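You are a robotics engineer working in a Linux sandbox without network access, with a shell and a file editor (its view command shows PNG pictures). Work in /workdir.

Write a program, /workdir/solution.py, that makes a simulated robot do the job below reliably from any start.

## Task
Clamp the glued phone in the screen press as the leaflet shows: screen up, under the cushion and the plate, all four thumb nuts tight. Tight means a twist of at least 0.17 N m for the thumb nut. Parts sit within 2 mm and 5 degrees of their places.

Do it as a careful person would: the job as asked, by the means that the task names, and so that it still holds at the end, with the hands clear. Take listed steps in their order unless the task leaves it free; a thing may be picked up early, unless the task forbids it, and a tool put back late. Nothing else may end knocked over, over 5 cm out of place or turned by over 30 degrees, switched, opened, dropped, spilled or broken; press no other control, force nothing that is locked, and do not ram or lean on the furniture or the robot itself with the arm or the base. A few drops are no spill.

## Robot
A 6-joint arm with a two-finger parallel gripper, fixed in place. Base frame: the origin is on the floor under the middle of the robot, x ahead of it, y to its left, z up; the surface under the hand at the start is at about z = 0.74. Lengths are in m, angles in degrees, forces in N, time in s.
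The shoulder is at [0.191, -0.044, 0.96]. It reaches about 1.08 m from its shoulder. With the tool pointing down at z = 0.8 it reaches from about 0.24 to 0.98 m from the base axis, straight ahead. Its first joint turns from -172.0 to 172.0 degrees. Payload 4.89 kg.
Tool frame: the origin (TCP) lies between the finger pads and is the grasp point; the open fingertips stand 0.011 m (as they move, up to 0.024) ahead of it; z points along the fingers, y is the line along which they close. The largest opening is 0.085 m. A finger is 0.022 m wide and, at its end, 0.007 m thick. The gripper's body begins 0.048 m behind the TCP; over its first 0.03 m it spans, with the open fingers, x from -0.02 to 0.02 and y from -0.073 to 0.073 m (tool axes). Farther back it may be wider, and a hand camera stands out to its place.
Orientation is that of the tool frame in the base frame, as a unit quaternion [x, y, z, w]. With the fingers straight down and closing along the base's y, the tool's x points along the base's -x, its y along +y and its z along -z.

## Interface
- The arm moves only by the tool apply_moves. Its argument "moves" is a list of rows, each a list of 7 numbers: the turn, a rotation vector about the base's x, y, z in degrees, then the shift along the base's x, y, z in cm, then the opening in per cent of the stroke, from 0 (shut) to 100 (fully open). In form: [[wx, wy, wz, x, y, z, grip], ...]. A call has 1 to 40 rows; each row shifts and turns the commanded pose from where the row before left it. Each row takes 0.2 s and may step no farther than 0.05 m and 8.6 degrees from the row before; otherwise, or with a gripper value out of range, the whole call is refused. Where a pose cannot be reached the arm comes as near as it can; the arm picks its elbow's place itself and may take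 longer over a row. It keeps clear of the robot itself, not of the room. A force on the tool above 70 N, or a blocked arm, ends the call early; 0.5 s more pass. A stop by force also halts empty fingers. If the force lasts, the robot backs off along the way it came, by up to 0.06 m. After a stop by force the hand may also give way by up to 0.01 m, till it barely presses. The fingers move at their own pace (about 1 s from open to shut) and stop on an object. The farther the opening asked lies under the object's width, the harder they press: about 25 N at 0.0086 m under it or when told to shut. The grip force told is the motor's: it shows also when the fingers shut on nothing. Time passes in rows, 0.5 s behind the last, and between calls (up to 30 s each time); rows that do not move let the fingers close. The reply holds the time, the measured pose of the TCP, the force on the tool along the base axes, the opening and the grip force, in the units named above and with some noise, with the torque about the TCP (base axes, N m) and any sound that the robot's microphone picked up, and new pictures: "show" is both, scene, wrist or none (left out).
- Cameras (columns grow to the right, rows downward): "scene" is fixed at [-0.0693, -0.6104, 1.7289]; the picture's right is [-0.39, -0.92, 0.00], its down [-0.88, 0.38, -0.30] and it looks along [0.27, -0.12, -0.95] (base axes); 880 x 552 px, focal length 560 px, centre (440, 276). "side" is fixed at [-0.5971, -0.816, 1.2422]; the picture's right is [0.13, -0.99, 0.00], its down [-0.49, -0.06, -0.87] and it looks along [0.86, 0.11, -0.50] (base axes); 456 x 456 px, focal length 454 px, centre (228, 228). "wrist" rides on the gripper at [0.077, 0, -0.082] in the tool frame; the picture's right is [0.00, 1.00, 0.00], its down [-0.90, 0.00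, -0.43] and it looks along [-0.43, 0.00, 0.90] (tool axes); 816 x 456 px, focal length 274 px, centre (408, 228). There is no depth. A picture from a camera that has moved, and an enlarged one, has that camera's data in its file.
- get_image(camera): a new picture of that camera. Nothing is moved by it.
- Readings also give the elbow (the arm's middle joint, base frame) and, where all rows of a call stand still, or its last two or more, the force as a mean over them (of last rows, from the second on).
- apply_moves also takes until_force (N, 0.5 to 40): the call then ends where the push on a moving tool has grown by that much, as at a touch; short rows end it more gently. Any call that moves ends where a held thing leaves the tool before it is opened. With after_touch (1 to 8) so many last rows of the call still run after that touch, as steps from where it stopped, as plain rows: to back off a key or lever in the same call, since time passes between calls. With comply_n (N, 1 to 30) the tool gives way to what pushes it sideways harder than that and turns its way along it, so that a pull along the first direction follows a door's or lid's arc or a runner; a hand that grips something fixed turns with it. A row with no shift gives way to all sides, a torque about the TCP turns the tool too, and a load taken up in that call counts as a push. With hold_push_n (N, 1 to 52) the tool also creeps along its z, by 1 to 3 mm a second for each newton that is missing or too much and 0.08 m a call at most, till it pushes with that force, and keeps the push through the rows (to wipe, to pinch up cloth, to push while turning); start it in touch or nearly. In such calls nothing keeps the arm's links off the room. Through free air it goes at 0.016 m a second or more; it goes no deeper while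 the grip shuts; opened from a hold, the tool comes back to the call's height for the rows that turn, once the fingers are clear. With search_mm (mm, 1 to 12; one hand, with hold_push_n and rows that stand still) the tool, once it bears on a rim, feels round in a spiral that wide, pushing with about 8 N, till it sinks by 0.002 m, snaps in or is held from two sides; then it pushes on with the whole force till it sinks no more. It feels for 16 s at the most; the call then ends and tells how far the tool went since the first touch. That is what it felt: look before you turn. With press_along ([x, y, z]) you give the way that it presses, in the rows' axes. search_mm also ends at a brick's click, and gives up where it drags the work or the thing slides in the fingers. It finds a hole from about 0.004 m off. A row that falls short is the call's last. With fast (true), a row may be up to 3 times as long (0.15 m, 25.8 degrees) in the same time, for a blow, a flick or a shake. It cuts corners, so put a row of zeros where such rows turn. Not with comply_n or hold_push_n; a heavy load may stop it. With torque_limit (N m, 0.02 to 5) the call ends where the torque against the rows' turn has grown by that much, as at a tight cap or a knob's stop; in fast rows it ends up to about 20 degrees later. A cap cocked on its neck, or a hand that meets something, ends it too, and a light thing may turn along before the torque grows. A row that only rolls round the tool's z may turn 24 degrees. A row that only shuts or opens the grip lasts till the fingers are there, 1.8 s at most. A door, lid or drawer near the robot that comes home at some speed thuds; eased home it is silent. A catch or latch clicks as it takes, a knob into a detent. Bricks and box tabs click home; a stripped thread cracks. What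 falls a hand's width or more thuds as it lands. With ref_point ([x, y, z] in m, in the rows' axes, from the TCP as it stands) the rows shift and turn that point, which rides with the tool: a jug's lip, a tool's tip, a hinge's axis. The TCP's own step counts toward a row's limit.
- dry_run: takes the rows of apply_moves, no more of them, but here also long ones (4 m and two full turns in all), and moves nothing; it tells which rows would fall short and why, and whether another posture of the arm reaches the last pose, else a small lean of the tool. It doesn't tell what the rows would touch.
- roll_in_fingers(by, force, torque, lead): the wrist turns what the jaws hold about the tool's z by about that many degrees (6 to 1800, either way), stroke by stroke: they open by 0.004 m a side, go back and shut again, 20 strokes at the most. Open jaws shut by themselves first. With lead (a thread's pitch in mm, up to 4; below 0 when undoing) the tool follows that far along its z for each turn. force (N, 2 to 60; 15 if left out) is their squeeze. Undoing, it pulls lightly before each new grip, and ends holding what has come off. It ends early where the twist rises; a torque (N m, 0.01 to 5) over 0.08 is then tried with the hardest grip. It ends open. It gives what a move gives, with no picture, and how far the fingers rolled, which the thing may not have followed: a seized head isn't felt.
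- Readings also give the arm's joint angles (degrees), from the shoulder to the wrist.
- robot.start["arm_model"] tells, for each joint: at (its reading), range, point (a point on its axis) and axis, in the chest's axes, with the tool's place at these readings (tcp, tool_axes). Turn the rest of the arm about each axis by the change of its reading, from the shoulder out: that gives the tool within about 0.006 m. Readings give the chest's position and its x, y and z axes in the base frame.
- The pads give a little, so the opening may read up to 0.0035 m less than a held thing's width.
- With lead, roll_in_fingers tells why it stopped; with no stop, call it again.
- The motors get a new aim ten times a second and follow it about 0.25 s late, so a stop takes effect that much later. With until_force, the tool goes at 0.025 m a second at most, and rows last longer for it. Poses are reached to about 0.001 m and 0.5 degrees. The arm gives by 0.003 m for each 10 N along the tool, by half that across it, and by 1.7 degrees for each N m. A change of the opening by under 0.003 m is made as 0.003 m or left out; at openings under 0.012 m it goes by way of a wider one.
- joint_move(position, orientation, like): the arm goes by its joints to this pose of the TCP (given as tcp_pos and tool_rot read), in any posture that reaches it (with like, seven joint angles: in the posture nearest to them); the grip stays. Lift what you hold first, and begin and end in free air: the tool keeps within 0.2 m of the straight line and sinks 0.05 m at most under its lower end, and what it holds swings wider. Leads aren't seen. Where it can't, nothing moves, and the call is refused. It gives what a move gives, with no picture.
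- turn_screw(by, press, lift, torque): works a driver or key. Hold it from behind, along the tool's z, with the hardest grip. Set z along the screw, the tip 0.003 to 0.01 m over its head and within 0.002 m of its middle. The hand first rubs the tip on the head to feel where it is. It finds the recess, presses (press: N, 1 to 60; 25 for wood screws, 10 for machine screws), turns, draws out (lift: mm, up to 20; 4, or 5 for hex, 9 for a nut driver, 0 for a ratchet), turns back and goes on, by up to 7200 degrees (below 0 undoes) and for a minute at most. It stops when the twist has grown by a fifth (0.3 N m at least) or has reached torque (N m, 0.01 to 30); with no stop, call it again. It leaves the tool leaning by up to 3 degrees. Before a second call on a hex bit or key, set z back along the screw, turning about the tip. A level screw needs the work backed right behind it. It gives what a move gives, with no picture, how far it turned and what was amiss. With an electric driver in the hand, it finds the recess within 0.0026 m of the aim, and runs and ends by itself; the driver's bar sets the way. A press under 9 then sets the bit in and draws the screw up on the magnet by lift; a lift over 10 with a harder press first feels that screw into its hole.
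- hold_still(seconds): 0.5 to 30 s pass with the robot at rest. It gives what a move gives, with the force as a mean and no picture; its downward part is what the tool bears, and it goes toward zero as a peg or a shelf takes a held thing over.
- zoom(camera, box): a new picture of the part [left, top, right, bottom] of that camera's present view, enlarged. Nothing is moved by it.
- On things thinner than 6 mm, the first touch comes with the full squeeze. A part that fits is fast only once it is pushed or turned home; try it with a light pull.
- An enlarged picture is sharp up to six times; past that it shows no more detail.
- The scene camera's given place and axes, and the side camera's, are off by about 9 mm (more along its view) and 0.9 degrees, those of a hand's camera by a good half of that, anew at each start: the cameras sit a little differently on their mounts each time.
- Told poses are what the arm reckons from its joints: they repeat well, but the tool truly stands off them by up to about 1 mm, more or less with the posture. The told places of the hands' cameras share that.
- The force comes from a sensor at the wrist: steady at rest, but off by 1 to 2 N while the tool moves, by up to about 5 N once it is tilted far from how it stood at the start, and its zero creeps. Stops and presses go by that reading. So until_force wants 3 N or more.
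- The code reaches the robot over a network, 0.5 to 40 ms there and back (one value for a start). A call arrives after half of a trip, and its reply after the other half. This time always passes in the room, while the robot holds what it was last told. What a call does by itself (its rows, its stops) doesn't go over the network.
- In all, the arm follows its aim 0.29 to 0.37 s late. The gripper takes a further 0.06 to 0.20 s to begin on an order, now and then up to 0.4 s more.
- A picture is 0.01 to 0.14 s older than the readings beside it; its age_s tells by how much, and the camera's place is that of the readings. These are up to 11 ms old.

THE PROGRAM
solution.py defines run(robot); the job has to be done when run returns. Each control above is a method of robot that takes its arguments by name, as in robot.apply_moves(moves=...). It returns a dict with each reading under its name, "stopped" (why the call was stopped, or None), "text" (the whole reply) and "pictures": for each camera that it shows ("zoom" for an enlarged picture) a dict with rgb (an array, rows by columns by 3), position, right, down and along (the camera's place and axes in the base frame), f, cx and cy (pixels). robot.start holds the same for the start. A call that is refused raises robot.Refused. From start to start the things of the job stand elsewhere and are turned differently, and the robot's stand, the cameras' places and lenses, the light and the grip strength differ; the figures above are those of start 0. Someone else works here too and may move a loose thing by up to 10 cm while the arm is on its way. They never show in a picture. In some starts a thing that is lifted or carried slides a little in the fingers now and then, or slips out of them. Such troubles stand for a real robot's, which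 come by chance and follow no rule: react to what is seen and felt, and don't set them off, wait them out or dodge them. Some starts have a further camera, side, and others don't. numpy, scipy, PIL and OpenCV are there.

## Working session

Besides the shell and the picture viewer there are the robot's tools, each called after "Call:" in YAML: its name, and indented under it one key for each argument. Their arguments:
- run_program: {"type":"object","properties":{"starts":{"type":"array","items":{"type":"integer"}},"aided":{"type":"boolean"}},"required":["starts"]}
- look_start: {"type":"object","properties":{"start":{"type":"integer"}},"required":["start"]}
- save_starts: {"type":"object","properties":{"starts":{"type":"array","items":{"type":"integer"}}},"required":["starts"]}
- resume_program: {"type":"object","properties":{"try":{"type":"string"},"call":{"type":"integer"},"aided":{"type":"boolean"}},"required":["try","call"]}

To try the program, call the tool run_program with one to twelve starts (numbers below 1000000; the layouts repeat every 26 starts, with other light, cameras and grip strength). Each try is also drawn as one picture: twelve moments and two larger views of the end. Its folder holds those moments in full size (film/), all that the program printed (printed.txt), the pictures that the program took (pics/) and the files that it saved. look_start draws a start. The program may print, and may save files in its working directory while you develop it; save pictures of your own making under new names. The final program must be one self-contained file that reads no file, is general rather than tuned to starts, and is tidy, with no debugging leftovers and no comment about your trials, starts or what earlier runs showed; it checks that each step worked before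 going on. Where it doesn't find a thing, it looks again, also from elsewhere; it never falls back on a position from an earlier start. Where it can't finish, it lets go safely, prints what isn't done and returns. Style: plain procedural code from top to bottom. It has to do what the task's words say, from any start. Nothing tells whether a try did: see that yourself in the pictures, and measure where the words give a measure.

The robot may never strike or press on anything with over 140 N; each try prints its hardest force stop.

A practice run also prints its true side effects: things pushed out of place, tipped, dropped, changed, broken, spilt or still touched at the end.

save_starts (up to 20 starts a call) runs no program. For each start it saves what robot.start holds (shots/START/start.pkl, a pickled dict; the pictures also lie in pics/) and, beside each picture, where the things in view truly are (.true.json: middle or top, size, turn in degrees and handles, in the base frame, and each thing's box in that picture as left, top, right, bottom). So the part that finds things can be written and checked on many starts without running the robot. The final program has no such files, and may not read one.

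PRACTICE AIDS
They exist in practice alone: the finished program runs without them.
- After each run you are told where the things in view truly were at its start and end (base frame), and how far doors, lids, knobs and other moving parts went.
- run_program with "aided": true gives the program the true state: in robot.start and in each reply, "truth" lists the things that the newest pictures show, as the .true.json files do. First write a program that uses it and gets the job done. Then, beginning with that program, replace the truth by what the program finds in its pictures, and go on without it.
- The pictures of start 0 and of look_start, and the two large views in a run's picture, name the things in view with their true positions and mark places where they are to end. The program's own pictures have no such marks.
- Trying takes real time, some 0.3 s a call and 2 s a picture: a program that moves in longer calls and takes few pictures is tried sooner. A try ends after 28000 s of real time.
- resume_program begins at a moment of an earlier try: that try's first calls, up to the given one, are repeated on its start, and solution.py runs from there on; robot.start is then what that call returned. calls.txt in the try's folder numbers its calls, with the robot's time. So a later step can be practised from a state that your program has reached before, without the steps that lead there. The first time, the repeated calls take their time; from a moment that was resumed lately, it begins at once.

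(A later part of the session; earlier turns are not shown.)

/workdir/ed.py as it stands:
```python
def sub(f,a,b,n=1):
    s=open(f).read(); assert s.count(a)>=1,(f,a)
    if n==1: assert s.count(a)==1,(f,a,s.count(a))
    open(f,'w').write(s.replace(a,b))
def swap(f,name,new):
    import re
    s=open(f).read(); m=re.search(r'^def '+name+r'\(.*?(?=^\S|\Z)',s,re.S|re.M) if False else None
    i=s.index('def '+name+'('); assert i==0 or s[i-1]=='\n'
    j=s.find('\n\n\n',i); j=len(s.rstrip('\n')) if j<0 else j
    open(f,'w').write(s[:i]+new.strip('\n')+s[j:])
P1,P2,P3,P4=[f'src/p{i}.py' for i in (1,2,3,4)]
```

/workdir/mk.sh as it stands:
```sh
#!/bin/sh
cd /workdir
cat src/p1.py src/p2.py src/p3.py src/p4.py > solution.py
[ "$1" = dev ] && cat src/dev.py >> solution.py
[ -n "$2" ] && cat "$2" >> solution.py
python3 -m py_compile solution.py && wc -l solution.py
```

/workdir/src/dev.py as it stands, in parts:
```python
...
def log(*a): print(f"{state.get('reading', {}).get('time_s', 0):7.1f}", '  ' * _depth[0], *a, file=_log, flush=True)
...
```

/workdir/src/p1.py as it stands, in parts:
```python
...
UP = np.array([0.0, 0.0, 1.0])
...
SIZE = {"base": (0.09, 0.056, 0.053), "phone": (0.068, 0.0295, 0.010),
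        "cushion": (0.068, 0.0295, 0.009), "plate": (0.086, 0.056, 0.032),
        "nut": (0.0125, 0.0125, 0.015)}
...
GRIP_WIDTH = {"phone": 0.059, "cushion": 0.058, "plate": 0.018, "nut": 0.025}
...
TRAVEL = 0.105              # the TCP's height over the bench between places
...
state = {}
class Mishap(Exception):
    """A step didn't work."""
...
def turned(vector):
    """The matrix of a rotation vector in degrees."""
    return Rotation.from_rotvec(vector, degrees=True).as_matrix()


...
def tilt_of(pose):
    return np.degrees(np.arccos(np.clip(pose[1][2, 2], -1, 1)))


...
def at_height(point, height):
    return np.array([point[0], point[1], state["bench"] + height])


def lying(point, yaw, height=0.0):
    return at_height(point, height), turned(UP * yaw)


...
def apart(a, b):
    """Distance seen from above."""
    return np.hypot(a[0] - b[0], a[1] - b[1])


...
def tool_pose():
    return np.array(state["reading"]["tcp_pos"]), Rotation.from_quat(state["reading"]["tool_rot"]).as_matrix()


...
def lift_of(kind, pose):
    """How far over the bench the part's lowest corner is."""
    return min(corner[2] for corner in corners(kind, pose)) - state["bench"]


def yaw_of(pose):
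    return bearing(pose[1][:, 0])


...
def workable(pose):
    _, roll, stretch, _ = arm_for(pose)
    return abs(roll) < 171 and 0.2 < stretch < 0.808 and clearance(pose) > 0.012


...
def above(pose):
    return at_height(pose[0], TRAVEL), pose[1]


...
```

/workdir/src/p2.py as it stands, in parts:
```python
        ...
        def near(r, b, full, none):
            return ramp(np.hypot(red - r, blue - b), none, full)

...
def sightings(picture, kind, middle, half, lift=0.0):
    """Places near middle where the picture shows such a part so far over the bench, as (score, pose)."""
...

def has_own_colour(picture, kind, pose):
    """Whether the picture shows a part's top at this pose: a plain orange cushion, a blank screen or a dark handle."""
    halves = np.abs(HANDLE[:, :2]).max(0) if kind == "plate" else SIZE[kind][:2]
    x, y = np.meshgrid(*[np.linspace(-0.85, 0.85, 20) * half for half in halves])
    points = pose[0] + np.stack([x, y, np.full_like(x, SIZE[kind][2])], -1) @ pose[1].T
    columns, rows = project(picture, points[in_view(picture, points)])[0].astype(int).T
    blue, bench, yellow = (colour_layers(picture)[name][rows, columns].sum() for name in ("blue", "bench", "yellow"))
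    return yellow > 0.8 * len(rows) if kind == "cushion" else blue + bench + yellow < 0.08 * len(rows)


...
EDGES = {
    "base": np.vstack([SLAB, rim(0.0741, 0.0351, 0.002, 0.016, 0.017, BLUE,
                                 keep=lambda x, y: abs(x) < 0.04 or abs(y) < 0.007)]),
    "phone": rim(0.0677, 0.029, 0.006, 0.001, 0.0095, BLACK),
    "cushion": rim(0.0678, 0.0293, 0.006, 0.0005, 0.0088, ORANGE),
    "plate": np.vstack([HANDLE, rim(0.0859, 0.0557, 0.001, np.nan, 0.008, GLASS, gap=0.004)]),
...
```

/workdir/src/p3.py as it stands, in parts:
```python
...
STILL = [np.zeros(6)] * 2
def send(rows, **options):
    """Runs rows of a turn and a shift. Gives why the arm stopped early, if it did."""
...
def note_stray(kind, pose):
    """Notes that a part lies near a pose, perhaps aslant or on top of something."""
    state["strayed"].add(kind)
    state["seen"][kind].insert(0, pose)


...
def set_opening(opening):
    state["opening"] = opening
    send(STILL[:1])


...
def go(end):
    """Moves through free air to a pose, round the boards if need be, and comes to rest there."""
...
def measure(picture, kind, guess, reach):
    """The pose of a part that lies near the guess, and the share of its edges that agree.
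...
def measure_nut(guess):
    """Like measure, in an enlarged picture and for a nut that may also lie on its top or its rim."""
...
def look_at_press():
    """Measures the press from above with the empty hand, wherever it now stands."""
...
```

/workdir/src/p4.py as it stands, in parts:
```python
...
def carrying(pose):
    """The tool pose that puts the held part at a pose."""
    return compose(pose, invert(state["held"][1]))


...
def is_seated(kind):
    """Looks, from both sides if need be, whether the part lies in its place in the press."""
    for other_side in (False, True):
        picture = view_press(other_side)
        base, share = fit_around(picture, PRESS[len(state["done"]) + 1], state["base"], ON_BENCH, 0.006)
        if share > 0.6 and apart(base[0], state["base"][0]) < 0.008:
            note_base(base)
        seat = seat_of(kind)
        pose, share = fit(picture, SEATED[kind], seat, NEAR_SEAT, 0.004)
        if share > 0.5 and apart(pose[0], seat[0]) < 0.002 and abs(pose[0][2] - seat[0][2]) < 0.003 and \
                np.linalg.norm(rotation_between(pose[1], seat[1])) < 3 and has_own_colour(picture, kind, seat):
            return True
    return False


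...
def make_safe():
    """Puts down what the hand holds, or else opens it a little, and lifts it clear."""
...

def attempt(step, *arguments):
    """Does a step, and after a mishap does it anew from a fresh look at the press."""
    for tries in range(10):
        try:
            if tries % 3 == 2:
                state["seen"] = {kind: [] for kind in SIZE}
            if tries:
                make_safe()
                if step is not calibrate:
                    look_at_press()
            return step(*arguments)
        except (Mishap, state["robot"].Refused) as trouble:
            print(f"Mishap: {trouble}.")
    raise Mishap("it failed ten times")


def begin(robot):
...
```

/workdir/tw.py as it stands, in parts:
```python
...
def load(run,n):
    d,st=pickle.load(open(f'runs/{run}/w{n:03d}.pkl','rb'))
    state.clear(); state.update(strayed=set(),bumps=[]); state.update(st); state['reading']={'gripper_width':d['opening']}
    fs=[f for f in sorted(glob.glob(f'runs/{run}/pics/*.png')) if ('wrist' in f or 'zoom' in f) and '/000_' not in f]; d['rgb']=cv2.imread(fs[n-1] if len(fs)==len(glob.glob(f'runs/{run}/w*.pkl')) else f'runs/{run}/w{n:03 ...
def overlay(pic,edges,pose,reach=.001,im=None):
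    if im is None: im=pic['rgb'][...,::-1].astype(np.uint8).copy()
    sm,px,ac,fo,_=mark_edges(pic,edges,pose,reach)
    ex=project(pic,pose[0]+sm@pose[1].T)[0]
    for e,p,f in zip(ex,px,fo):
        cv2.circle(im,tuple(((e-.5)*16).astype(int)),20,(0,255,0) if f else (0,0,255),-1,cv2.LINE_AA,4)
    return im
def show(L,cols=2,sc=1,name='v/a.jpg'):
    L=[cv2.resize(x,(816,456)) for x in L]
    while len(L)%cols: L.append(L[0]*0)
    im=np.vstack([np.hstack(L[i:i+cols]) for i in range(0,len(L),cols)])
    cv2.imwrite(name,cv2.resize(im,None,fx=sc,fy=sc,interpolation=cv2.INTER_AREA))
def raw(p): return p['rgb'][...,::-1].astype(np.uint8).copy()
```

View /workdir/v/a.jpg

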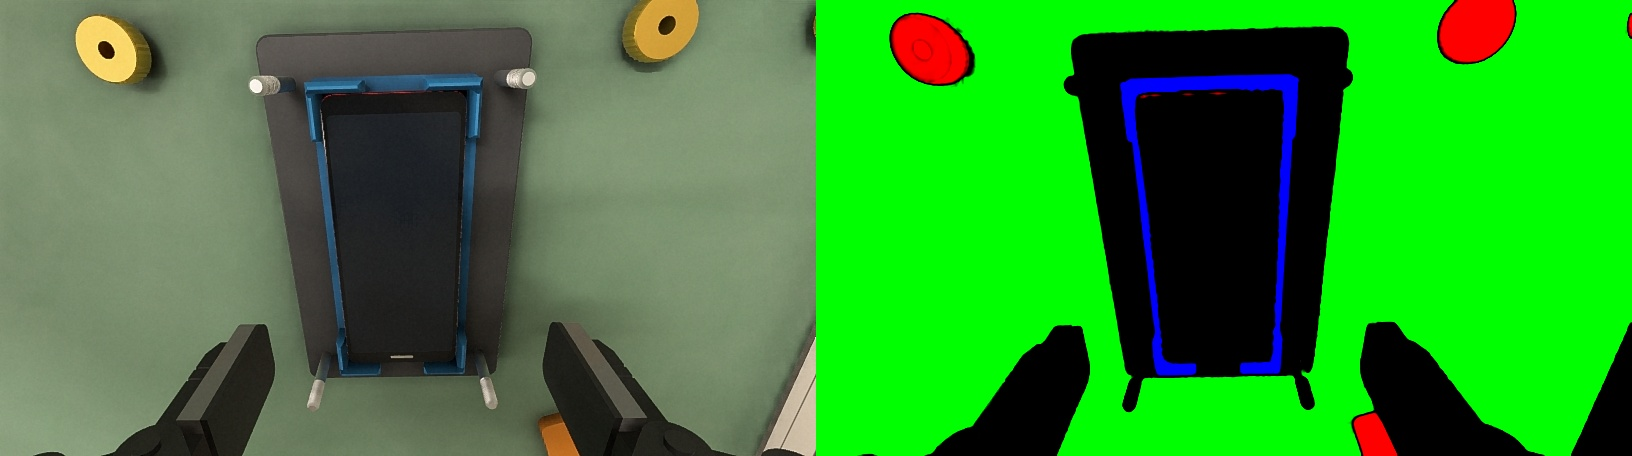

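```bash
cd /workdir && cat > e41.py <<'E'
exec(open('ed.py').read())
sub(P4,'has_own_colour(picture, kind, seat)','has_own_colour(picture, kind, pose)')
swap(P4,'attempt','''
def attempt(step, *arguments):
    """Does a step, and does it anew after a mishap; every other time from a fresh look at the press."""
    for tries in range(10):
        try:
            if tries:
                make_safe()
            if tries % 3 == 2:
                state["seen"] = {kind: [] for kind in SIZE}
            if tries % 2 and step is not calibrate:
                look_at_press()
            return step(*arguments)
        except (Mishap, state["robot"].Refused) as trouble:
            print(f"Mishap: {trouble}.")
    raise Mishap("it failed ten times")
''')
E
python3 e41.py && cat > stress2.py <<'E'

# ---- forced drops at the press's edge
_lo = lower_onto; _drops = {}
def lower_onto(seat, entry):
    kind = state["held"][0]; _drops[kind] = _drops.get(kind, 0) + 1
    if _drops[kind] <= (1 if kind == "phone" else 2):
        rng = np.random.default_rng(int(abs(state["base"][0][0]) * 1e5) + _drops[kind] + len(kind))
        tool = above(carrying(seat))
        for _ in range(50):
            across = rng.choice([-1, 1]) * (rng.uniform(0.06, 0.09) if kind == "phone" else rng.uniform(0.025, 0.11 if kind == "plate" else 0.09))
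            off = state["base"][1] @ [rng.uniform(-0.02, 0.02), across, 0]
            t = (at_height(state["base"][0] + off, TRAVEL), turned(UP * rng.uniform(-10, 10)) @ tool[1])
            if workable(t): break
        go(t); log('DROP', kind, np.round(off @ state["base"][1], 3))
        state["held"] = None; set_opening(GRIP_WIDTH[kind] + 0.012); send(STILL * 2)
        note_stray(kind, lying(tool_pose()[0], yaw_of(tool_pose())))
        raise Mishap(f"forced drop of the {kind}")
    return _lo(seat, entry)
class Done(BaseException): pass
def put_nut_on(index): raise Done
_run2 = run
def run(robot):
    try: _run2(robot)
    except Done: print("plate in", state['reading']['time_s'])
E
./mk.sh dev stress2.py
```

```text
1639 solution.py
```

Call:
run_program:
  starts: [3,14,9,10,16,25,7,13,2,4,17,22]

```text
start 3: the program ran to its end; ended at 1196 s after 471 calls; force stops 0; side effects: none; picture: runs/022_start3/film.png
truly, at the start (base frame, m): press base middle [0.459, -0.523, 0.767], turned -35.0 degrees; glued phone middle [0.468, -0.725, 0.745], turned -168.0 degrees; press cushion middle [0.712, -0.612, 0.744], turned 133.0 degrees; press plate middle [0.56, -0.235, 0.756], turned -175.0 degrees; thumb nut middle [0.765, -0.51, 0.747], turned -58.0 degrees; thumb nut middle [0.786, -0.269, 0.747], turned 159.0 degrees; thumb nut middle [0.701, -0.381, 0.747], turned -100.0 degrees; thumb nut middle [0.553, -0.39, 0.747], turned 112.0 degrees
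truly, at the end (base frame, m): press base middle [0.457, -0.522, 0.767], turned -30.0 degrees; glued phone middle [0.457, -0.522, 0.762], turned 149.0 degrees; press cushion middle [0.457, -0.522, 0.771], turned 150.0 degrees; press plate middle [0.51, -0.456, 0.786], turned 150.0 degrees; thumb nut middle [0.765, -0.51, 0.747], turned -58.0 degrees; thumb nut middle [0.786, -0.269, 0.747], turned 159.0 degrees; thumb nut middle [0.701, -0.381, 0.747], turned -100.0 degrees; thumb nut middle [0.553, -0.39, 0.747], turned 112.0 degrees; leaflet middle [0.933, -0.492, 0.873], turned -94.0 degrees; frame glue carton middle [0.975, -0.91, 0.78], turned -96.0 degrees
Mishap: forced drop of the phone.
Mishap: forced drop of the cushion.
Mishap: forced drop of the cushion.
Mishap: forced drop of the plate.
Mishap: forced drop of the plate.
Mishap: the plate can't be found.
Mishap: the plate can't be found.
Mishap: the plate can't be found.
Mishap: the plate can't be found.
Mishap: the plate can't be found.
Mishap: the plate can't be found.
Mishap: the plate can't be found.
Mishap: the plate can't be found.
Giving up: it failed ten times.
Not done: plate, nuts put on, nuts tightened.
sim 1196s real 1636s pics 150

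start 14: the program ran to its end; ended at 467 s after 251 calls; force stops 0; side effects: none; picture: runs/022_start14/film.png
truly, at the start (base frame, m): press base middle [0.473, 0.399, 0.767], turned 7.0 degrees; glued phone middle [0.448, 0.176, 0.745], turned -22.0 degrees; press cushion middle [0.606, 0.216, 0.744], turned -57.0 degrees; press plate middle [0.421, 0.63, 0.756], turned 170.0 degrees; thumb nut middle [0.588, 0.645, 0.747], turned 143.0 degrees; thumb nut middle [0.724, 0.316, 0.747], turned 72.0 degrees; thumb nut middle [0.639, 0.512, 0.747], turned -89.0 degrees; thumb nut middle [0.65, 0.365, 0.747], turned 9.0 degrees
truly, at the end (base frame, m): press base middle [0.473, 0.399, 0.767], turned 7.0 degrees; glued phone middle [0.473, 0.398, 0.762], turned 7.0 degrees; press cushion middle [0.473, 0.399, 0.771], turned 7.0 degrees; press plate middle [0.474, 0.4, 0.792], turned -173.0 degrees; thumb nut middle [0.588, 0.645, 0.747], turned 143.0 degrees; thumb nut middle [0.724, 0.316, 0.747], turned 72.0 degrees; thumb nut middle [0.639, 0.512, 0.747], turned -89.0 degrees; thumb nut middle [0.65, 0.365, 0.747], turned 9.0 degrees; leaflet middle [0.92, 0.346, 0.873], turned -100.0 degrees
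Mishap: the phone slipped out of the fingers.
Mishap: forced drop of the phone.
Mishap: forced drop of the cushion.
Mishap: forced drop of the cushion.
Mishap: forced drop of the plate.
Mishap: forced drop of the plate.
plate in 466.6

start 9: the program ran to its end; ended at 470 s after 243 calls; force stops 0; side effects: none; picture: runs/022_start9/film.png
truly, at the start (base frame, m): press base middle [0.771, 0.062, 0.767], turned -45.0 degrees; glued phone middle [0.869, -0.202, 0.745], turned 112.0 degrees; press cushion middle [0.908, 0.133, 0.744], turned -172.0 degrees; press plate middle [0.573, 0.268, 0.756], turned -47.0 degrees; thumb nut middle [0.647, 0.442, 0.747], turned 46.0 degrees; thumb nut middle [0.787, 0.284, 0.747], turned 33.0 degrees; thumb nut middle [0.651, -0.03, 0.747], turned 176.0 degrees; thumb nut middle [0.582, -0.026, 0.747], turned 180.0 degrees
truly, at the end (base frame, m): press base middle [0.771, 0.062, 0.767], turned -45.0 degrees; glued phone middle [0.771, 0.062, 0.762], turned 135.0 degrees; press cushion middle [0.771, 0.062, 0.771], turned 135.0 degrees; press plate middle [0.771, 0.062, 0.792], turned -45.0 degrees; thumb nut middle [0.647, 0.442, 0.747], turned 46.0 degrees; thumb nut middle [0.787, 0.284, 0.747], turned 33.0 degrees; thumb nut middle [0.651, -0.031, 0.747], turned 177.0 degrees; thumb nut middle [0.582, -0.026, 0.747], turned 180.0 degrees; leaflet middle [1.018, 0.308, 0.873], turned -48.0 degrees
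Mishap: forced drop of the phone.
Mishap: the fingers didn't close on the phone.
Mishap: forced drop of the cushion.
Mishap: forced drop of the cushion.
Mishap: the cushion is no longer where it was seen.
Mishap: forced drop of the plate.
Mishap: forced drop of the plate.
plate in 469.7

start 10: the program ran to its end; ended at 384 s after 209 calls; force stops 0; side effects: none; picture: runs/022_start10/film.png
truly, at the start (base frame, m): press base middle [0.818, -0.01, 0.767], turned -4.0 degrees; glued phone middle [0.539, -0.056, 0.745], turned -38.0 degrees; press cushion middle [0.876, -0.24, 0.744], turned 18.0 degrees; press plate middle [1.064, -0.018, 0.756], turned 19.0 degrees; thumb nut middle [0.793, -0.141, 0.747], turned -123.0 degrees; thumb nut middle [1.041, -0.178, 0.747], turned 170.0 degrees; thumb nut middle [0.87, -0.115, 0.747], turned -74.0 degrees; thumb nut middle [0.69, -0.075, 0.747], turned 101.0 degrees; frame glue carton middle [0.39, -0.475, 0.78], turned 174.0 degrees
truly, at the end (base frame, m): press base middle [0.818, -0.01, 0.767], turned -4.0 degrees; glued phone middle [0.817, -0.01, 0.762], turned 176.0 degrees; press cushion middle [0.817, -0.01, 0.771], turned 176.0 degrees; press plate middle [0.817, -0.01, 0.792], turned 175.0 degrees; thumb nut middle [0.787, -0.141, 0.75], turned -125.0 degrees; thumb nut middle [1.041, -0.178, 0.747], turned 170.0 degrees; thumb nut middle [0.87, -0.116, 0.747], turned -73.0 degrees; thumb nut middle [0.69, -0.075, 0.747], turned 101.0 degrees; leaflet middle [0.859, -0.444, 0.873], turned 175.0 degrees
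Mishap: forced drop of the phone.
Mishap: forced drop of the cushion.
Mishap: forced drop of the cushion.
Mishap: forced drop of the plate.
Mishap: forced drop of the plate.
plate in 383.7

start 16: the program ran to its end; ended at 400 s after 213 calls; force stops 0; side effects: none; picture: runs/022_start16/film.png
truly, at the start (base frame, m): press base middle [0.405, -0.568, 0.767], turned 85.0 degrees; glued phone middle [0.751, -0.563, 0.745], turned -90.0 degrees; press cushion middle [0.591, -0.767, 0.744], turned 125.0 degrees; press plate middle [0.65, -0.363, 0.756], turned 61.0 degrees; thumb nut middle [0.574, -0.532, 0.747], turned 141.0 degrees; thumb nut middle [0.802, -0.448, 0.747], turned -126.0 degrees; thumb nut middle [0.508, -0.506, 0.747], turned -47.0 degrees; thumb nut middle [0.789, -0.325, 0.747], turned 87.0 degrees; new keypad middle [0.578, -0.04, 0.757], turned -90.0 degrees; new screen middle [0.662, -0.04, 0.756], turned -90.0 degrees; small parts mat middle [0.62, -0.04, 0.746], turned -90.0 degrees; worn keypad middle [0.594, 0.12, 0.77], turned -90.0 degrees; front shell middle [0.62, 0.12, 0.77], turned -90.0 degrees; cracked screen middle [0.646, 0.12, 0.769], turned -90.0 degrees
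truly, at the end (base frame, m): press base middle [0.405, -0.568, 0.767], turned 85.0 degrees; glued phone middle [0.404, -0.569, 0.762], turned -95.0 degrees; press cushion middle [0.404, -0.569, 0.771], turned -95.0 degrees; press plate middle [0.405, -0.569, 0.792], turned 85.0 degrees; thumb nut middle [0.574, -0.532, 0.747], turned 141.0 degrees; thumb nut middle [0.802, -0.448, 0.747], turned -126.0 degrees; thumb nut middle [0.508, -0.506, 0.747], turned -47.0 degrees; thumb nut middle [0.789, -0.325, 0.747], turned 87.0 degrees
Mishap: forced drop of the phone.
Mishap: forced drop of the cushion.
Mishap: forced drop of the cushion.
Mishap: forced drop of the plate.
Mishap: forced drop of the plate.
plate in 399.8

start 25: the program ran to its end; ended at 389 s after 200 calls; force stops 0; side effects: none; picture: runs/022_start25/film.png
truly, at the start (base frame, m): press base middle [0.614, 0.392, 0.767], turned -90.0 degrees; glued phone middle [0.457, 0.188, 0.745], turned 161.0 degrees; press cushion middle [0.692, 0.211, 0.744], turned -45.0 degrees; press plate middle [0.53, 0.65, 0.756], turned -128.0 degrees; thumb nut middle [0.724, 0.573, 0.747], turned -138.0 degrees; thumb nut middle [0.729, 0.347, 0.747], turned -33.0 degrees; thumb nut middle [0.477, 0.498, 0.747], turned -93.0 degrees; thumb nut middle [0.668, 0.57, 0.747], turned -133.0 degrees
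truly, at the end (base frame, m): press base middle [0.613, 0.392, 0.767], turned -90.0 degrees; glued phone middle [0.614, 0.392, 0.762], turned 90.0 degrees; press cushion middle [0.613, 0.392, 0.771], turned -89.0 degrees; press plate middle [0.613, 0.392, 0.792], turned -89.0 degrees; thumb nut middle [0.724, 0.573, 0.747], turned -138.0 degrees; thumb nut middle [0.736, 0.346, 0.747], turned -29.0 degrees; thumb nut middle [0.477, 0.498, 0.747], turned -93.0 degrees; thumb nut middle [0.668, 0.57, 0.747], turned -133.0 degrees; leaflet middle [0.937, 0.335, 0.873], turned -85.0 degrees
Mishap: forced drop of the phone.
Mishap: forced drop of the cushion.
Mishap: forced drop of the cushion.
Mishap: forced drop of the plate.
Mishap: forced drop of the plate.
plate in 389.1

start 7: the program ran to its end; ended at 452 s after 237 calls; force stops 0; side effects: none; picture: runs/022_start7/film.png
truly, at the start (base frame, m): press base middle [0.611, -0.456, 0.767], turned -171.0 degrees; glued phone middle [0.429, -0.667, 0.745], turned -2.0 degrees; press cushion middle [0.666, -0.624, 0.744], turned -93.0 degrees; press plate middle [0.593, -0.231, 0.756], turned 31.0 degrees; thumb nut middle [0.846, -0.172, 0.747], turned 178.0 degrees; thumb nut middle [0.763, -0.395, 0.747], turned 168.0 degrees; thumb nut middle [0.731, -0.145, 0.747], turned -63.0 degrees; thumb nut middle [0.44, -0.446, 0.747], turned 57.0 degrees; worn keypad middle [0.594, 0.12, 0.77], turned -90.0 degrees; front shell middle [0.62, 0.12, 0.77], turned -90.0 degrees; cracked screen middle [0.646, 0.12, 0.769], turned -90.0 degrees; scrap tray middle [0.625, 0.32, 0.752], turned -90.0 degrees; new keypad middle [0.578, -0.04, 0.757], turned -90.0 degrees; new screen middle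 [0.662, -0.04, 0.756], turned -90.0 degrees; small parts mat middle [0.62, -0.04, 0.746], turned -90.0 degrees; leaflet middle [0.934, 0.12, 0.873], turned -90.0 degrees
truly, at the end (base frame, m): press base middle [0.611, -0.456, 0.767], turned -171.0 degrees; glued phone middle [0.611, -0.456, 0.762], turned 9.0 degrees; press cushion middle [0.612, -0.456, 0.771], turned -171.0 degrees; press plate middle [0.612, -0.456, 0.792], turned 9.0 degrees; thumb nut middle [0.846, -0.172, 0.747], turned 178.0 degrees; thumb nut middle [0.763, -0.395, 0.747], turned 168.0 degrees; thumb nut middle [0.731, -0.145, 0.747], turned -63.0 degrees; thumb nut middle [0.44, -0.446, 0.747], turned 57.0 degrees; leaflet middle [0.919, -0.485, 0.873], turned -84.0 degrees; new keypad middle [0.578, -0.04, 0.757], turned -90.0 degrees; small parts mat middle [0.62, -0.04, 0.746], turned -90.0 degrees; new screen middle [0.662, -0.04, 0.756], turned -90.0 degrees
Mishap: the phone slipped out of the fingers.
Mishap: forced drop of the cushion.
Mishap: the fingers didn't close on the cushion.
Mishap: forced drop of the cushion.
Mishap: the fingers didn't close on the cushion.
Mishap: forced drop of the plate.
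Mishap: forced drop of the plate.
plate in 452.3

start 13: the program ran to its end; ended at 347 s after 199 calls; force stops 0; side effects: none; picture: runs/022_start13/film.png
truly, at the start (base frame, m): press base middle [0.589, -0.473, 0.767], turned 148.0 degrees; glued phone middle [0.795, -0.486, 0.745], turned -68.0 degrees; press cushion middle [0.607, -0.665, 0.744], turned 153.0 degrees; press plate middle [0.632, -0.258, 0.756], turned -77.0 degrees; thumb nut middle [0.77, -0.307, 0.747], turned -161.0 degrees; thumb nut middle [0.797, -0.367, 0.747], turned -12.0 degrees; thumb nut middle [0.834, -0.242, 0.747], turned 12.0 degrees; thumb nut middle [0.768, -0.254, 0.747], turned 14.0 degrees
truly, at the end (base frame, m): press base middle [0.589, -0.473, 0.767], turned 148.0 degrees; glued phone middle [0.589, -0.473, 0.762], turned 149.0 degrees; press cushion middle [0.59, -0.473, 0.771], turned 148.0 degrees; press plate middle [0.589, -0.473, 0.792], turned -32.0 degrees; thumb nut middle [0.77, -0.307, 0.747], turned -161.0 degrees; thumb nut middle [0.797, -0.367, 0.747], turned -12.0 degrees; thumb nut middle [0.834, -0.242, 0.747], turned 12.0 degrees; thumb nut middle [0.768, -0.254, 0.747], turned 14.0 degrees; leaflet middle [0.98, -0.476, 0.873], turned -89.0 degrees
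Mishap: forced drop of the phone.
Mishap: forced drop of the cushion.
Mishap: forced drop of the cushion.
Mishap: the cushion is no longer where it was seen.
Mishap: forced drop of the plate.
Mishap: forced drop of the plate.
plate in 346.7

start 2: the program ran to its end; ended at 444 s after 236 calls; force stops 0; side effects: none; picture: runs/022_start2/film.png
truly, at the start (base frame, m): press base middle [0.608, -0.401, 0.767], turned -1.0 degrees; glued phone middle [0.502, -0.664, 0.745], turned -113.0 degrees; press cushion middle [0.657, -0.59, 0.744], turned 114.0 degrees; press plate middle [0.633, -0.217, 0.756], turned -74.0 degrees; thumb nut middle [0.75, -0.562, 0.747], turned -49.0 degrees; thumb nut middle [0.467, -0.461, 0.747], turned -85.0 degrees; thumb nut middle [0.781, -0.312, 0.747], turned 113.0 degrees; thumb nut middle [0.756, -0.109, 0.747], turned -31.0 degrees; new keypad middle [0.578, -0.04, 0.757], turned -90.0 degrees; small parts mat middle [0.62, -0.04, 0.746], turned -90.0 degrees; new screen middle [0.662, -0.04, 0.756], turned -90.0 degrees
truly, at the end (base frame, m): press base middle [0.608, -0.401, 0.767], turned -1.0 degrees; glued phone middle [0.608, -0.401, 0.762], turned 178.0 degrees; press cushion middle [0.608, -0.401, 0.771], turned 178.0 degrees; press plate middle [0.608, -0.401, 0.792], turned -2.0 degrees; thumb nut middle [0.75, -0.562, 0.747], turned -49.0 degrees; thumb nut middle [0.467, -0.461, 0.747], turned -85.0 degrees; thumb nut middle [0.781, -0.312, 0.747], turned 113.0 degrees; thumb nut middle [0.756, -0.109, 0.747], turned -31.0 degrees; leaflet middle [0.923, -0.584, 0.873], turned -89.0 degrees; new keypad middle [0.578, -0.04, 0.757], turned -90.0 degrees; small parts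 mat middle [0.62, -0.04, 0.746], turned -90.0 degrees; new screen middle [0.662, -0.04, 0.756], turned -90.0 degrees
Mishap: forced drop of the phone.
Mishap: the phone is no longer where it was seen.
Mishap: forced drop of the cushion.
Mishap: forced drop of the cushion.
Mishap: forced drop of the plate.
Mishap: forced drop of the plate.
plate in 443.6

start 4: the program ran to its end; ended at 1615 s after 615 calls; force stops 0; side effects: none; picture: runs/022_start4/film.png
truly, at the start (base frame, m): press base middle [0.683, 0.057, 0.767], turned -142.0 degrees; glued phone middle [0.83, 0.263, 0.745], turned -105.0 degrees; press cushion middle [1.004, -0.04, 0.744], turned 175.0 degrees; press plate middle [0.59, 0.271, 0.756], turned -149.0 degrees; thumb nut middle [0.717, 0.562, 0.747], turned 152.0 degrees; thumb nut middle [0.884, 0.127, 0.747], turned 96.0 degrees; thumb nut middle [0.709, 0.391, 0.747], turned 174.0 degrees; thumb nut middle [0.919, 0.026, 0.747], turned -132.0 degrees
truly, at the end (base frame, m): press base middle [0.683, 0.057, 0.767], turned -142.0 degrees; glued phone middle [0.682, 0.057, 0.762], turned -142.0 degrees; press cushion middle [0.683, 0.058, 0.771], turned -142.0 degrees; press plate middle [0.627, 0.115, 0.787], turned -142.0 degrees; thumb nut middle [0.717, 0.562, 0.747], turned 152.0 degrees; thumb nut middle [0.884, 0.127, 0.747], turned 96.0 degrees; thumb nut middle [0.709, 0.391, 0.747], turned 174.0 degrees; thumb nut middle [0.919, 0.026, 0.747], turned -132.0 degrees
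Mishap: forced drop of the phone.
Mishap: forced drop of the cushion.
Mishap: forced drop of the cushion.
Mishap: the fingers didn't close on the cushion.
Mishap: the fingers didn't close on the cushion.
Mishap: the fingers didn't close on the cushion.
Mishap: forced drop of the plate.
Mishap: the plate can't be found.
Mishap: the plate is no longer where it was seen.
Mishap: the plate can't be found.
Mishap: the plate can't be found.
Mishap: the plate can't be found.
Mishap: the plate can't be found.
Mishap: the plate can't be found.
Mishap: the plate can't be found.
Mishap: forced drop of the plate.
Giving up: it failed ten times.
Not done: plate, nuts put on, nuts tightened.
sim 1615s real 2091s pics 193

start 17: the program ran to its end; ended at 747 s after 363 calls; force stops 0; side effects: none; picture: runs/022_start17/film.png
truly, at the start (base frame, m): press base middle [0.595, -0.45, 0.767], turned -90.0 degrees; glued phone middle [0.472, -0.636, 0.745], turned -16.0 degrees; press cushion middle [0.735, -0.641, 0.744], turned 111.0 degrees; press plate middle [0.647, -0.211, 0.756], turned -90.0 degrees; thumb nut middle [0.505, -0.256, 0.747], turned -70.0 degrees; thumb nut middle [0.474, -0.363, 0.747], turned 162.0 degrees; thumb nut middle [0.773, -0.354, 0.747], turned 92.0 degrees; thumb nut middle [0.696, -0.358, 0.747], turned -13.0 degrees
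truly, at the end (base frame, m): press base middle [0.595, -0.45, 0.767], turned -90.0 degrees; glued phone middle [0.595, -0.45, 0.762], turned -90.0 degrees; press cushion middle [0.595, -0.45, 0.771], turned 90.0 degrees; press plate middle [0.595, -0.45, 0.792], turned -90.0 degrees; thumb nut middle [0.505, -0.256, 0.747], turned -70.0 degrees; thumb nut middle [0.473, -0.363, 0.747], turned 160.0 degrees; thumb nut middle [0.773, -0.354, 0.747], turned 92.0 degrees; thumb nut middle [0.697, -0.357, 0.747], turned -10.0 degrees; leaflet middle [0.927, -0.46, 0.873], turned -85.0 degrees
Mishap: the phone slipped out of the fingers.
Mishap: forced drop of the phone.
Mishap: forced drop of the cushion.
Mishap: the cushion can't be found.
Mishap: the cushion can't be found.
Mishap: the cushion can't be found.
Mishap: the cushion can't be found.
Mishap: forced drop of the cushion.
Mishap: forced drop of the plate.
Mishap: forced drop of the plate.
plate in 746.6

start 22: the program ran to its end; ended at 350 s after 190 calls; force stops 0; side effects: none; picture: runs/022_start22/film.png
truly, at the start (base frame, m): press base middle [0.624, -0.424, 0.767], turned 174.0 degrees; glued phone middle [0.605, -0.569, 0.745], turned 176.0 degrees; press cushion middle [0.709, -0.712, 0.744], turned 126.0 degrees; press plate middle [0.443, -0.217, 0.756], turned -5.0 degrees; thumb nut middle [0.783, -0.146, 0.747], turned -86.0 degrees; thumb nut middle [0.757, -0.529, 0.747], turned -136.0 degrees; thumb nut middle [0.692, -0.166, 0.747], turned 61.0 degrees; thumb nut middle [0.477, -0.332, 0.747], turned -105.0 degrees
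truly, at the end (base frame, m): press base middle [0.624, -0.423, 0.767], turned 175.0 degrees; glued phone middle [0.624, -0.424, 0.762], turned 175.0 degrees; press cushion middle [0.624, -0.423, 0.771], turned 175.0 degrees; press plate middle [0.624, -0.423, 0.792], turned -4.0 degrees; thumb nut middle [0.783, -0.146, 0.747], turned -86.0 degrees; thumb nut middle [0.757, -0.529, 0.747], turned -136.0 degrees; thumb nut middle [0.692, -0.166, 0.747], turned 61.0 degrees; thumb nut middle [0.477, -0.332, 0.747], turned -105.0 degrees; leaflet middle [0.948, -0.489, 0.873], turned -88.0 degrees; new screen middle [0.662, 0.01, 0.756], turned -90.0 degrees; new keypad middle [0.578, 0.01, 0.757], turned -90.0 degrees; small parts mat middle [0.62, 0.01, 0.746], turned -90.0 degrees
Mishap: forced drop of the phone.
Mishap: forced drop of the cushion.
Mishap: forced drop of the cushion.
Mishap: forced drop of the plate.
Mishap: forced drop of the plate.
plate in 350.1
```

```bash
cd /workdir; for s in 3 4 17; do echo "== $s"; grep -E "DROP|spot |!! (put_in)" runs/022_start$s/log.txt | cut -c1-170 | sed -n '/DROP cushion/,$p' | head -26; done
```

```text
== 3
  145.7      DROP cushion [-0.004 -0.054  0.   ]
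  148.3    !! put_in Mishap('forced drop of the cushion')
  160.4      spot pic22 cushion (0.4886,-0.4783,0.7406 y145.2 t0.0) -> (0.4782,-0.4621,0.7561 y141.8 t33.4)
  176.1      DROP cushion [-0.007  0.089  0.   ]
  178.7    !! put_in Mishap('forced drop of the cushion')
  203.8      spot pic27 cushion (0.4205,-0.6089,0.7406 y140.0 t0.0) -> (0.4189,-0.6053,0.7479 y140.3 t10.3)
  232.8      spot pic31 plate (0.5615,-0.2399,0.7406 y10.0 t0.0) -> (0.5610,-0.2353,0.7406 y5.4 t0.0)
  247.9      DROP plate [-0.018 -0.066  0.   ]
  250.3    !! put_in Mishap('forced drop of the plate')
  262.7      spot pic37 plate (0.5070,-0.4754,0.7406 y154.1 t0.0) -> None
  275.5      spot pic38 plate (0.6605,-0.0479,0.7406 y50.0 t0.0) -> None
  286.8      spot pic39 plate (0.5675,0.0751,0.7406 y0.0 t0.0) -> None
  303.2      spot pic40 plate (0.5345,-0.4529,0.7406 y150.0 t0.0) -> (0.5245,-0.4582,0.7678 y153.3 t29.6)
  318.7      DROP plate [-0.004 -0.063  0.   ]
  321.3    !! put_in Mishap('forced drop of the plate')
  336.3      spot pic45 plate (0.6605,-0.0479,0.7406 y60.0 t0.0) -> None
  347.3      spot pic46 plate (0.5675,0.0751,0.7406 y0.0 t0.0) -> None
  363.4      spot pic47 plate (0.5195,-0.4589,0.7406 y155.0 t0.0) -> None
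  382.0      spot pic48 plate (0.5195,-0.4589,0.7406 y155.0 t0.0) -> None
  405.1      spot pic52 plate (0.4015,-0.4558,0.7406 y55.0 t0.0) -> None
  417.7      spot pic54 plate (0.4758,-0.5853,0.7406 y150.0 t0.0) -> None
  426.6    !! put_in Mishap("the plate can't be found")
  444.9      spot pic59 plate (0.6605,-0.0479,0.7406 y50.0 t0.0) -> None
  455.5      spot pic60 plate (0.5675,0.0751,0.7406 y0.0 t0.0) -> None
  471.2      spot pic61 plate (0.5195,-0.4589,0.7406 y155.0 t0.0) -> None
  487.9      spot pic62 plate (0.5195,-0.4589,0.7406 y155.0 t0.0) -> None
== 4
  157.0      DROP cushion [0.017 0.034 0.   ]
  159.6    !! put_in Mishap('forced drop of the cushion')
  171.7      spot pic24 cushion (0.6752,0.0951,0.7408 y-138.5 t0.0) -> (0.6711,0.1016,0.7799 y36.2 t31.5)
  187.6      DROP cushion [-0.015 -0.053  0.   ]
  190.4    !! put_in Mishap('forced drop of the cushion')
  214.9      spot pic29 cushion (0.7215,0.0153,0.7408 y40.0 t0.0) -> (0.7193,0.0134,0.7573 y40.3 t35.1)
  226.6    !! put_in Mishap("the fingers didn't close on the cushion")
  242.6      spot pic34 cushion (0.7193,0.0134,0.7573 y40.3 t35.1) -> (0.7137,0.0185,0.7558 y39.4 t35.1)
  254.6    !! put_in Mishap("the fingers didn't close on the cushion")
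  270.2      spot pic38 cushion (0.7137,0.0185,0.7558 y39.4 t35.1) -> (0.7053,0.0275,0.7687 y39.8 t37.7)
  281.7    !! put_in Mishap("the fingers didn't close on the cushion")
  313.8      spot pic43 cushion (0.7005,0.0393,0.7408 y40.0 t0.0) -> (0.6989,0.0363,0.7721 y41.0 t7.1)
  344.0      spot pic47 plate (0.5925,0.2763,0.7408 y30.0 t0.0) -> (0.5899,0.2708,0.7408 y31.0 t0.0)
  359.4      DROP plate [ 0.003 -0.058  0.   ]
  362.2    !! put_in Mishap('forced drop of the plate')
  374.9      spot pic53 plate (0.7206,0.0139,0.7408 y-134.4 t0.0) -> None
  389.1      spot pic54 plate (0.3375,0.5313,0.7408 y30.0 t0.0) -> None
  397.3      spot pic55 plate (0.5025,0.5103,0.7408 y100.0 t0.0) -> None
  405.4      spot pic56 plate (0.4245,0.6273,0.7408 y105.0 t0.0) -> None
  424.6      spot pic57 plate (0.7425,0.0003,0.7408 y45.0 t0.0) -> None
  456.2      spot pic61 plate (0.5017,0.5055,0.7408 y105.0 t0.0) -> None
  465.5      spot pic62 plate (0.6937,0.1335,0.7408 y40.0 t0.0) -> None
  482.5      spot pic64 plate (0.7535,-0.0122,0.7408 y35.0 t0.0) -> None
  493.9      spot pic65 plate (0.6915,0.1238,0.7408 y40.0 t0.0) -> None
  503.1    !! put_in Mishap("the plate can't be found")
  522.3      spot pic69 plate (0.3375,0.5313,0.7408 y30.0 t0.0) -> None
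== 17
  198.8      DROP cushion [-0.015  0.047  0.   ]
  201.5    !! put_in Mishap('forced drop of the cushion')
  213.8      spot pic28 cushion (0.5489,-0.4650,0.7402 y81.2 t0.0) -> None
  235.0      spot pic29 cushion (0.5337,-0.4640,0.7402 y85.0 t0.0) -> None
  265.7    !! put_in Mishap("the cushion can't be found")
  296.4      spot pic37 cushion (0.5337,-0.4670,0.7402 y85.0 t0.0) -> None
  316.3      spot pic38 cushion (0.5337,-0.4640,0.7402 y85.0 t0.0) -> None
  339.7    !! put_in Mishap("the cushion can't be found")
  370.9      spot pic47 cushion (0.5337,-0.4640,0.7402 y85.0 t0.0) -> None
  390.3      spot pic48 cushion (0.5337,-0.4640,0.7402 y85.0 t0.0) -> None
  413.7    !! put_in Mishap("the cushion can't be found")
  444.6      spot pic56 cushion (0.5337,-0.4640,0.7402 y85.0 t0.0) -> None
  462.5      spot pic57 cushion (0.5337,-0.4640,0.7402 y85.0 t0.0) -> None
  485.8    !! put_in Mishap("the cushion can't be found")
  518.1      spot pic66 cushion (0.5367,-0.4670,0.7402 y85.0 t0.0) -> (0.5402,-0.4673,0.7663 y86.4 t66.3)
  544.7      spot pic68 cushion (0.4909,-0.4430,0.7663 y86.4 t66.3) -> (0.5277,-0.4663,0.7518 y81.5 t16.4)
  559.4      DROP cushion [-0.013 -0.028  0.   ]
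  561.9    !! put_in Mishap('forced drop of the cushion')
  572.5      spot pic73 cushion (0.6234,-0.4624,0.7402 y90.2 t0.0) -> (0.6233,-0.4627,0.7821 y88.3 t13.3)
  602.8      spot pic77 plate (0.6687,0.0100,0.7402 y60.0 t0.0) -> None
  607.7      spot pic78 plate (0.5757,0.1330,0.7402 y0.0 t0.0) -> None
  619.1      spot pic79 plate (0.6507,-0.2060,0.7402 y90.0 t0.0) -> (0.6467,-0.2105,0.7403 y89.7 t0.0)
  634.8      DROP plate [-0.001 -0.084  0.   ]
  637.6    !! put_in Mishap('forced drop of the plate')
  650.2      spot pic85 plate (0.6791,-0.4511,0.7402 y89.9 t0.0) -> (0.6798,-0.4523,0.7710 y88.8 t28.9)
  675.3      DROP plate [ 0.018 -0.062  0.   ]
```

```bash
cd /workdir && python3 -c "
exec(open('tw.py').read())
show([raw(load('022_start%d'%s,n)) for s,n in ((3,37),(3,47),(4,53),(4,57),(17,28),(4,29))])
"
```

```text
(no output)
```

View /workdir/v/a.jpg

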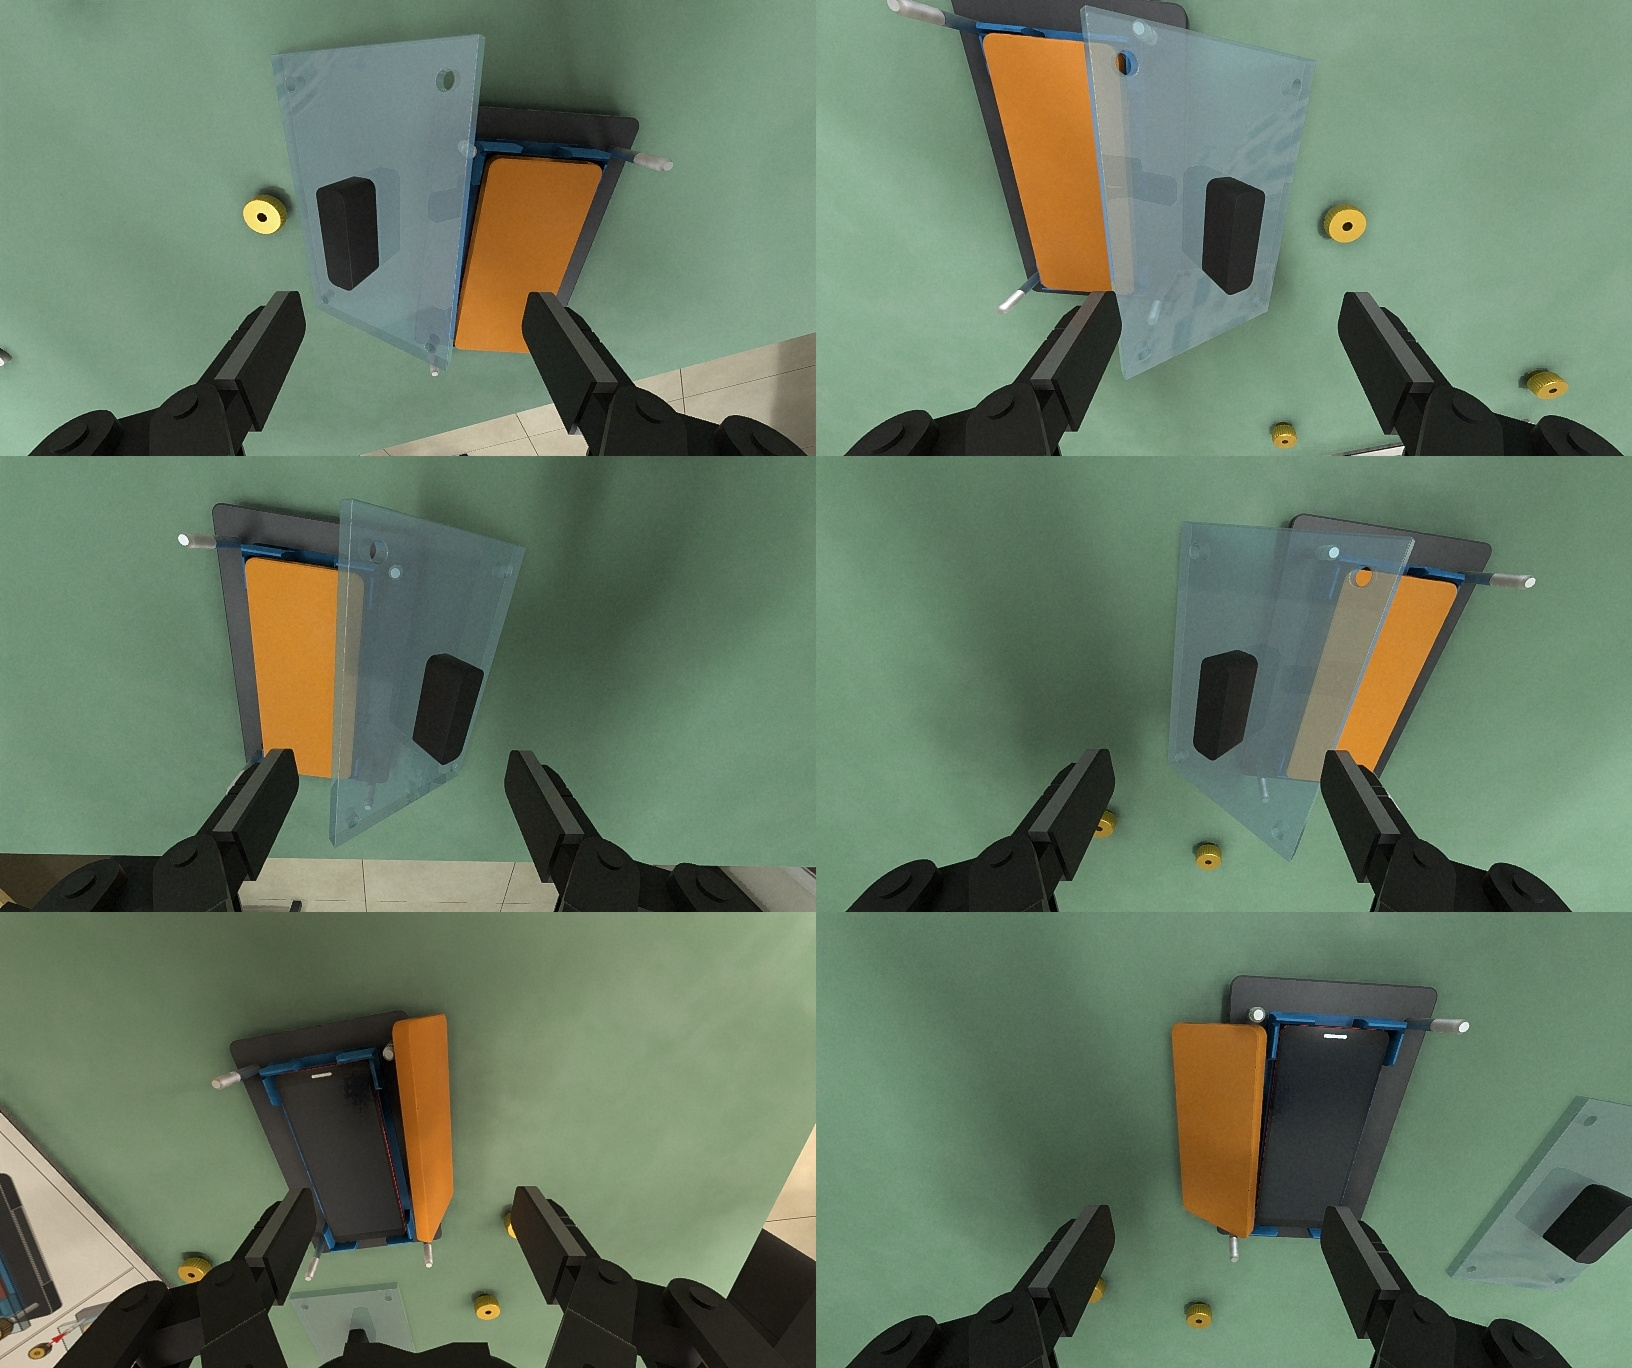

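```bash
cd /workdir && cat > e42.py <<'E'
exec(open('ed.py').read())
swap(P3,'spot','''
def leaning(picture, kind, pose, roll):
    """A part rolled up on a long edge from this pose, in the same place of the picture."""
    eye, middle, axes = picture["pose"][0], SIZE[kind][2] * 0.6, pose[1] @ turned([roll, 0, 0])
    ray = pose[0] + middle * UP - eye
    height = pose[0][2] + SIZE[kind][1] * abs(axes[2, 1]) + middle * axes[2, 2]
    return eye + ray * (height - eye[2]) / ray[2] - middle * axes[:, 2], axes


def spot(picture, kind, near):
    """The pose of a part of this kind that a picture from the hand shows near a pose, or None.
    A part that has strayed may also lie on the press or lean on it."""
    best, best_share, rests = None, 0.55, [(0.0, 0)]
    if kind in state["strayed"]:
        rests += [(0.017, 0), (0.03, 0), (0.044, 0)] + [(0.0, roll) for roll in (35, -35, 62, -62) if kind != "nut"]
    for lift, roll in rests:
        found = sorted(sightings(picture, kind, near[0], 0.14, lift),
                       key=lambda item: 2 * apart(item[1][0], near[0]) - item[0])
        for guess in [pose for _, pose in found[:4]] + [near] * (lift == 0):
            guess = leaning(picture, kind, guess, roll) if roll else guess
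            pose, share = measure_nut(guess) if kind == "nut" else measure(picture, kind, guess, 0.009)
            if share > best_share and (kind in ("base", "nut") or has_own_colour(picture, kind, pose)):
                best, best_share = pose, share
                if share > (0.66 if abs(lift_of(kind, pose)) < 0.003 and lift == roll == 0 else 0.9):
                    return best
    return best
''')
E
python3 e42.py; cat > t27.py <<'E'
exec(open('tw.py').read())
import re
def f(x): return f"({x[0][0]:.4f},{x[0][1]:.4f},{x[0][2]:.4f} y{yaw_of(x):.1f} t{tilt_of(x):.1f})"
cases=[('022_start3',n) for n in (37,40,47,48,61)]+[('022_start4',n) for n in (53,57,64)]+[('022_start17',n) for n in (28,29,37,38)]
def one(c):
    d,n=c; m=re.search(r'spot pic%d (\w+) \((.*?),(.*?),(.*?) y(.*?) t'%n,open(f'runs/{d}/log.txt').read()); kind=m[1]
    pic=load(d,n); t=time.time()
    p=spot(pic,kind,lying((float(m[2]),float(m[3])),float(m[5])))
    if p is None: print(d,n,None,[ (round(float(s),2),f(q)) for s,q in sightings(pic,kind,(float(m[2]),float(m[3])),.14)]); return raw(pic)
    t=time.time()-t; sh=measure(pic,kind,p,0.004)
    print(d,n,f(p),'lift %.4f'%lift_of(kind,p),f(sh[0]),round(sh[1],2),round(t,1)); return overlay(pic,EDGES[kind],p)
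from multiprocessing import Pool
show(Pool(2).map(one,cases),3,0.75)
E
python3 t27.py
```

```text
022_start3 37 (0.5239,-0.4584,0.7687 y153.3 t30.0) lift -0.0003 (0.5239,-0.4584,0.7687 y153.3 t30.0) 0.91 8.0
022_start3 40 (0.5245,-0.4582,0.7676 y153.3 t29.7) lift -0.0011 (0.5245,-0.4582,0.7676 y153.3 t29.7) 0.97 1.6
022_start3 61 (0.5065,-0.4654,0.7732 y149.9 t36.4) lift -0.0011 (0.5065,-0.4654,0.7732 y149.9 t36.4) 0.95 9.1
022_start4 53 (0.7303,0.0101,0.7779 y38.7 t40.6) lift -0.0029 (0.7303,0.0100,0.7779 y38.6 t40.6) 0.64 18.4
022_start17 28 (0.5401,-0.4670,0.7666 y86.4 t66.2) lift -0.0011 (0.5401,-0.4670,0.7666 y86.4 t66.2) 1.0 6.4
022_start17 29 (0.5401,-0.4672,0.7665 y86.4 t66.3) lift -0.0010 (0.5401,-0.4672,0.7665 y86.4 t66.3) 1.0 7.7
022_start3 47 (0.5065,-0.4650,0.7729 y149.8 t36.4) lift -0.0014 (0.5065,-0.4650,0.7729 y149.8 t36.4) 0.98 7.3
022_start3 48 (0.5059,-0.4653,0.7739 y150.0 t36.5) lift -0.0004 (0.5059,-0.4653,0.7739 y150.0 t36.5) 0.92 8.4
022_start4 57 (0.7302,0.0098,0.7760 y37.8 t40.4) lift -0.0014 (0.7302,0.0098,0.7760 y37.8 t40.4) 0.86 14.6
022_start4 64 (0.7309,0.0107,0.7783 y38.0 t41.0) lift -0.0067 (0.7309,0.0106,0.7783 y38.0 t41.0) 0.57 15.0
022_start17 37 (0.5401,-0.4671,0.7666 y86.4 t66.3) lift -0.0010 (0.5401,-0.4671,0.7666 y86.4 t66.3) 1.0 7.7
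022_start17 38 (0.5401,-0.4670,0.7667 y86.5 t66.3) lift -0.0007 (0.5401,-0.4670,0.7667 y86.5 t66.3) 1.0 6.9
```

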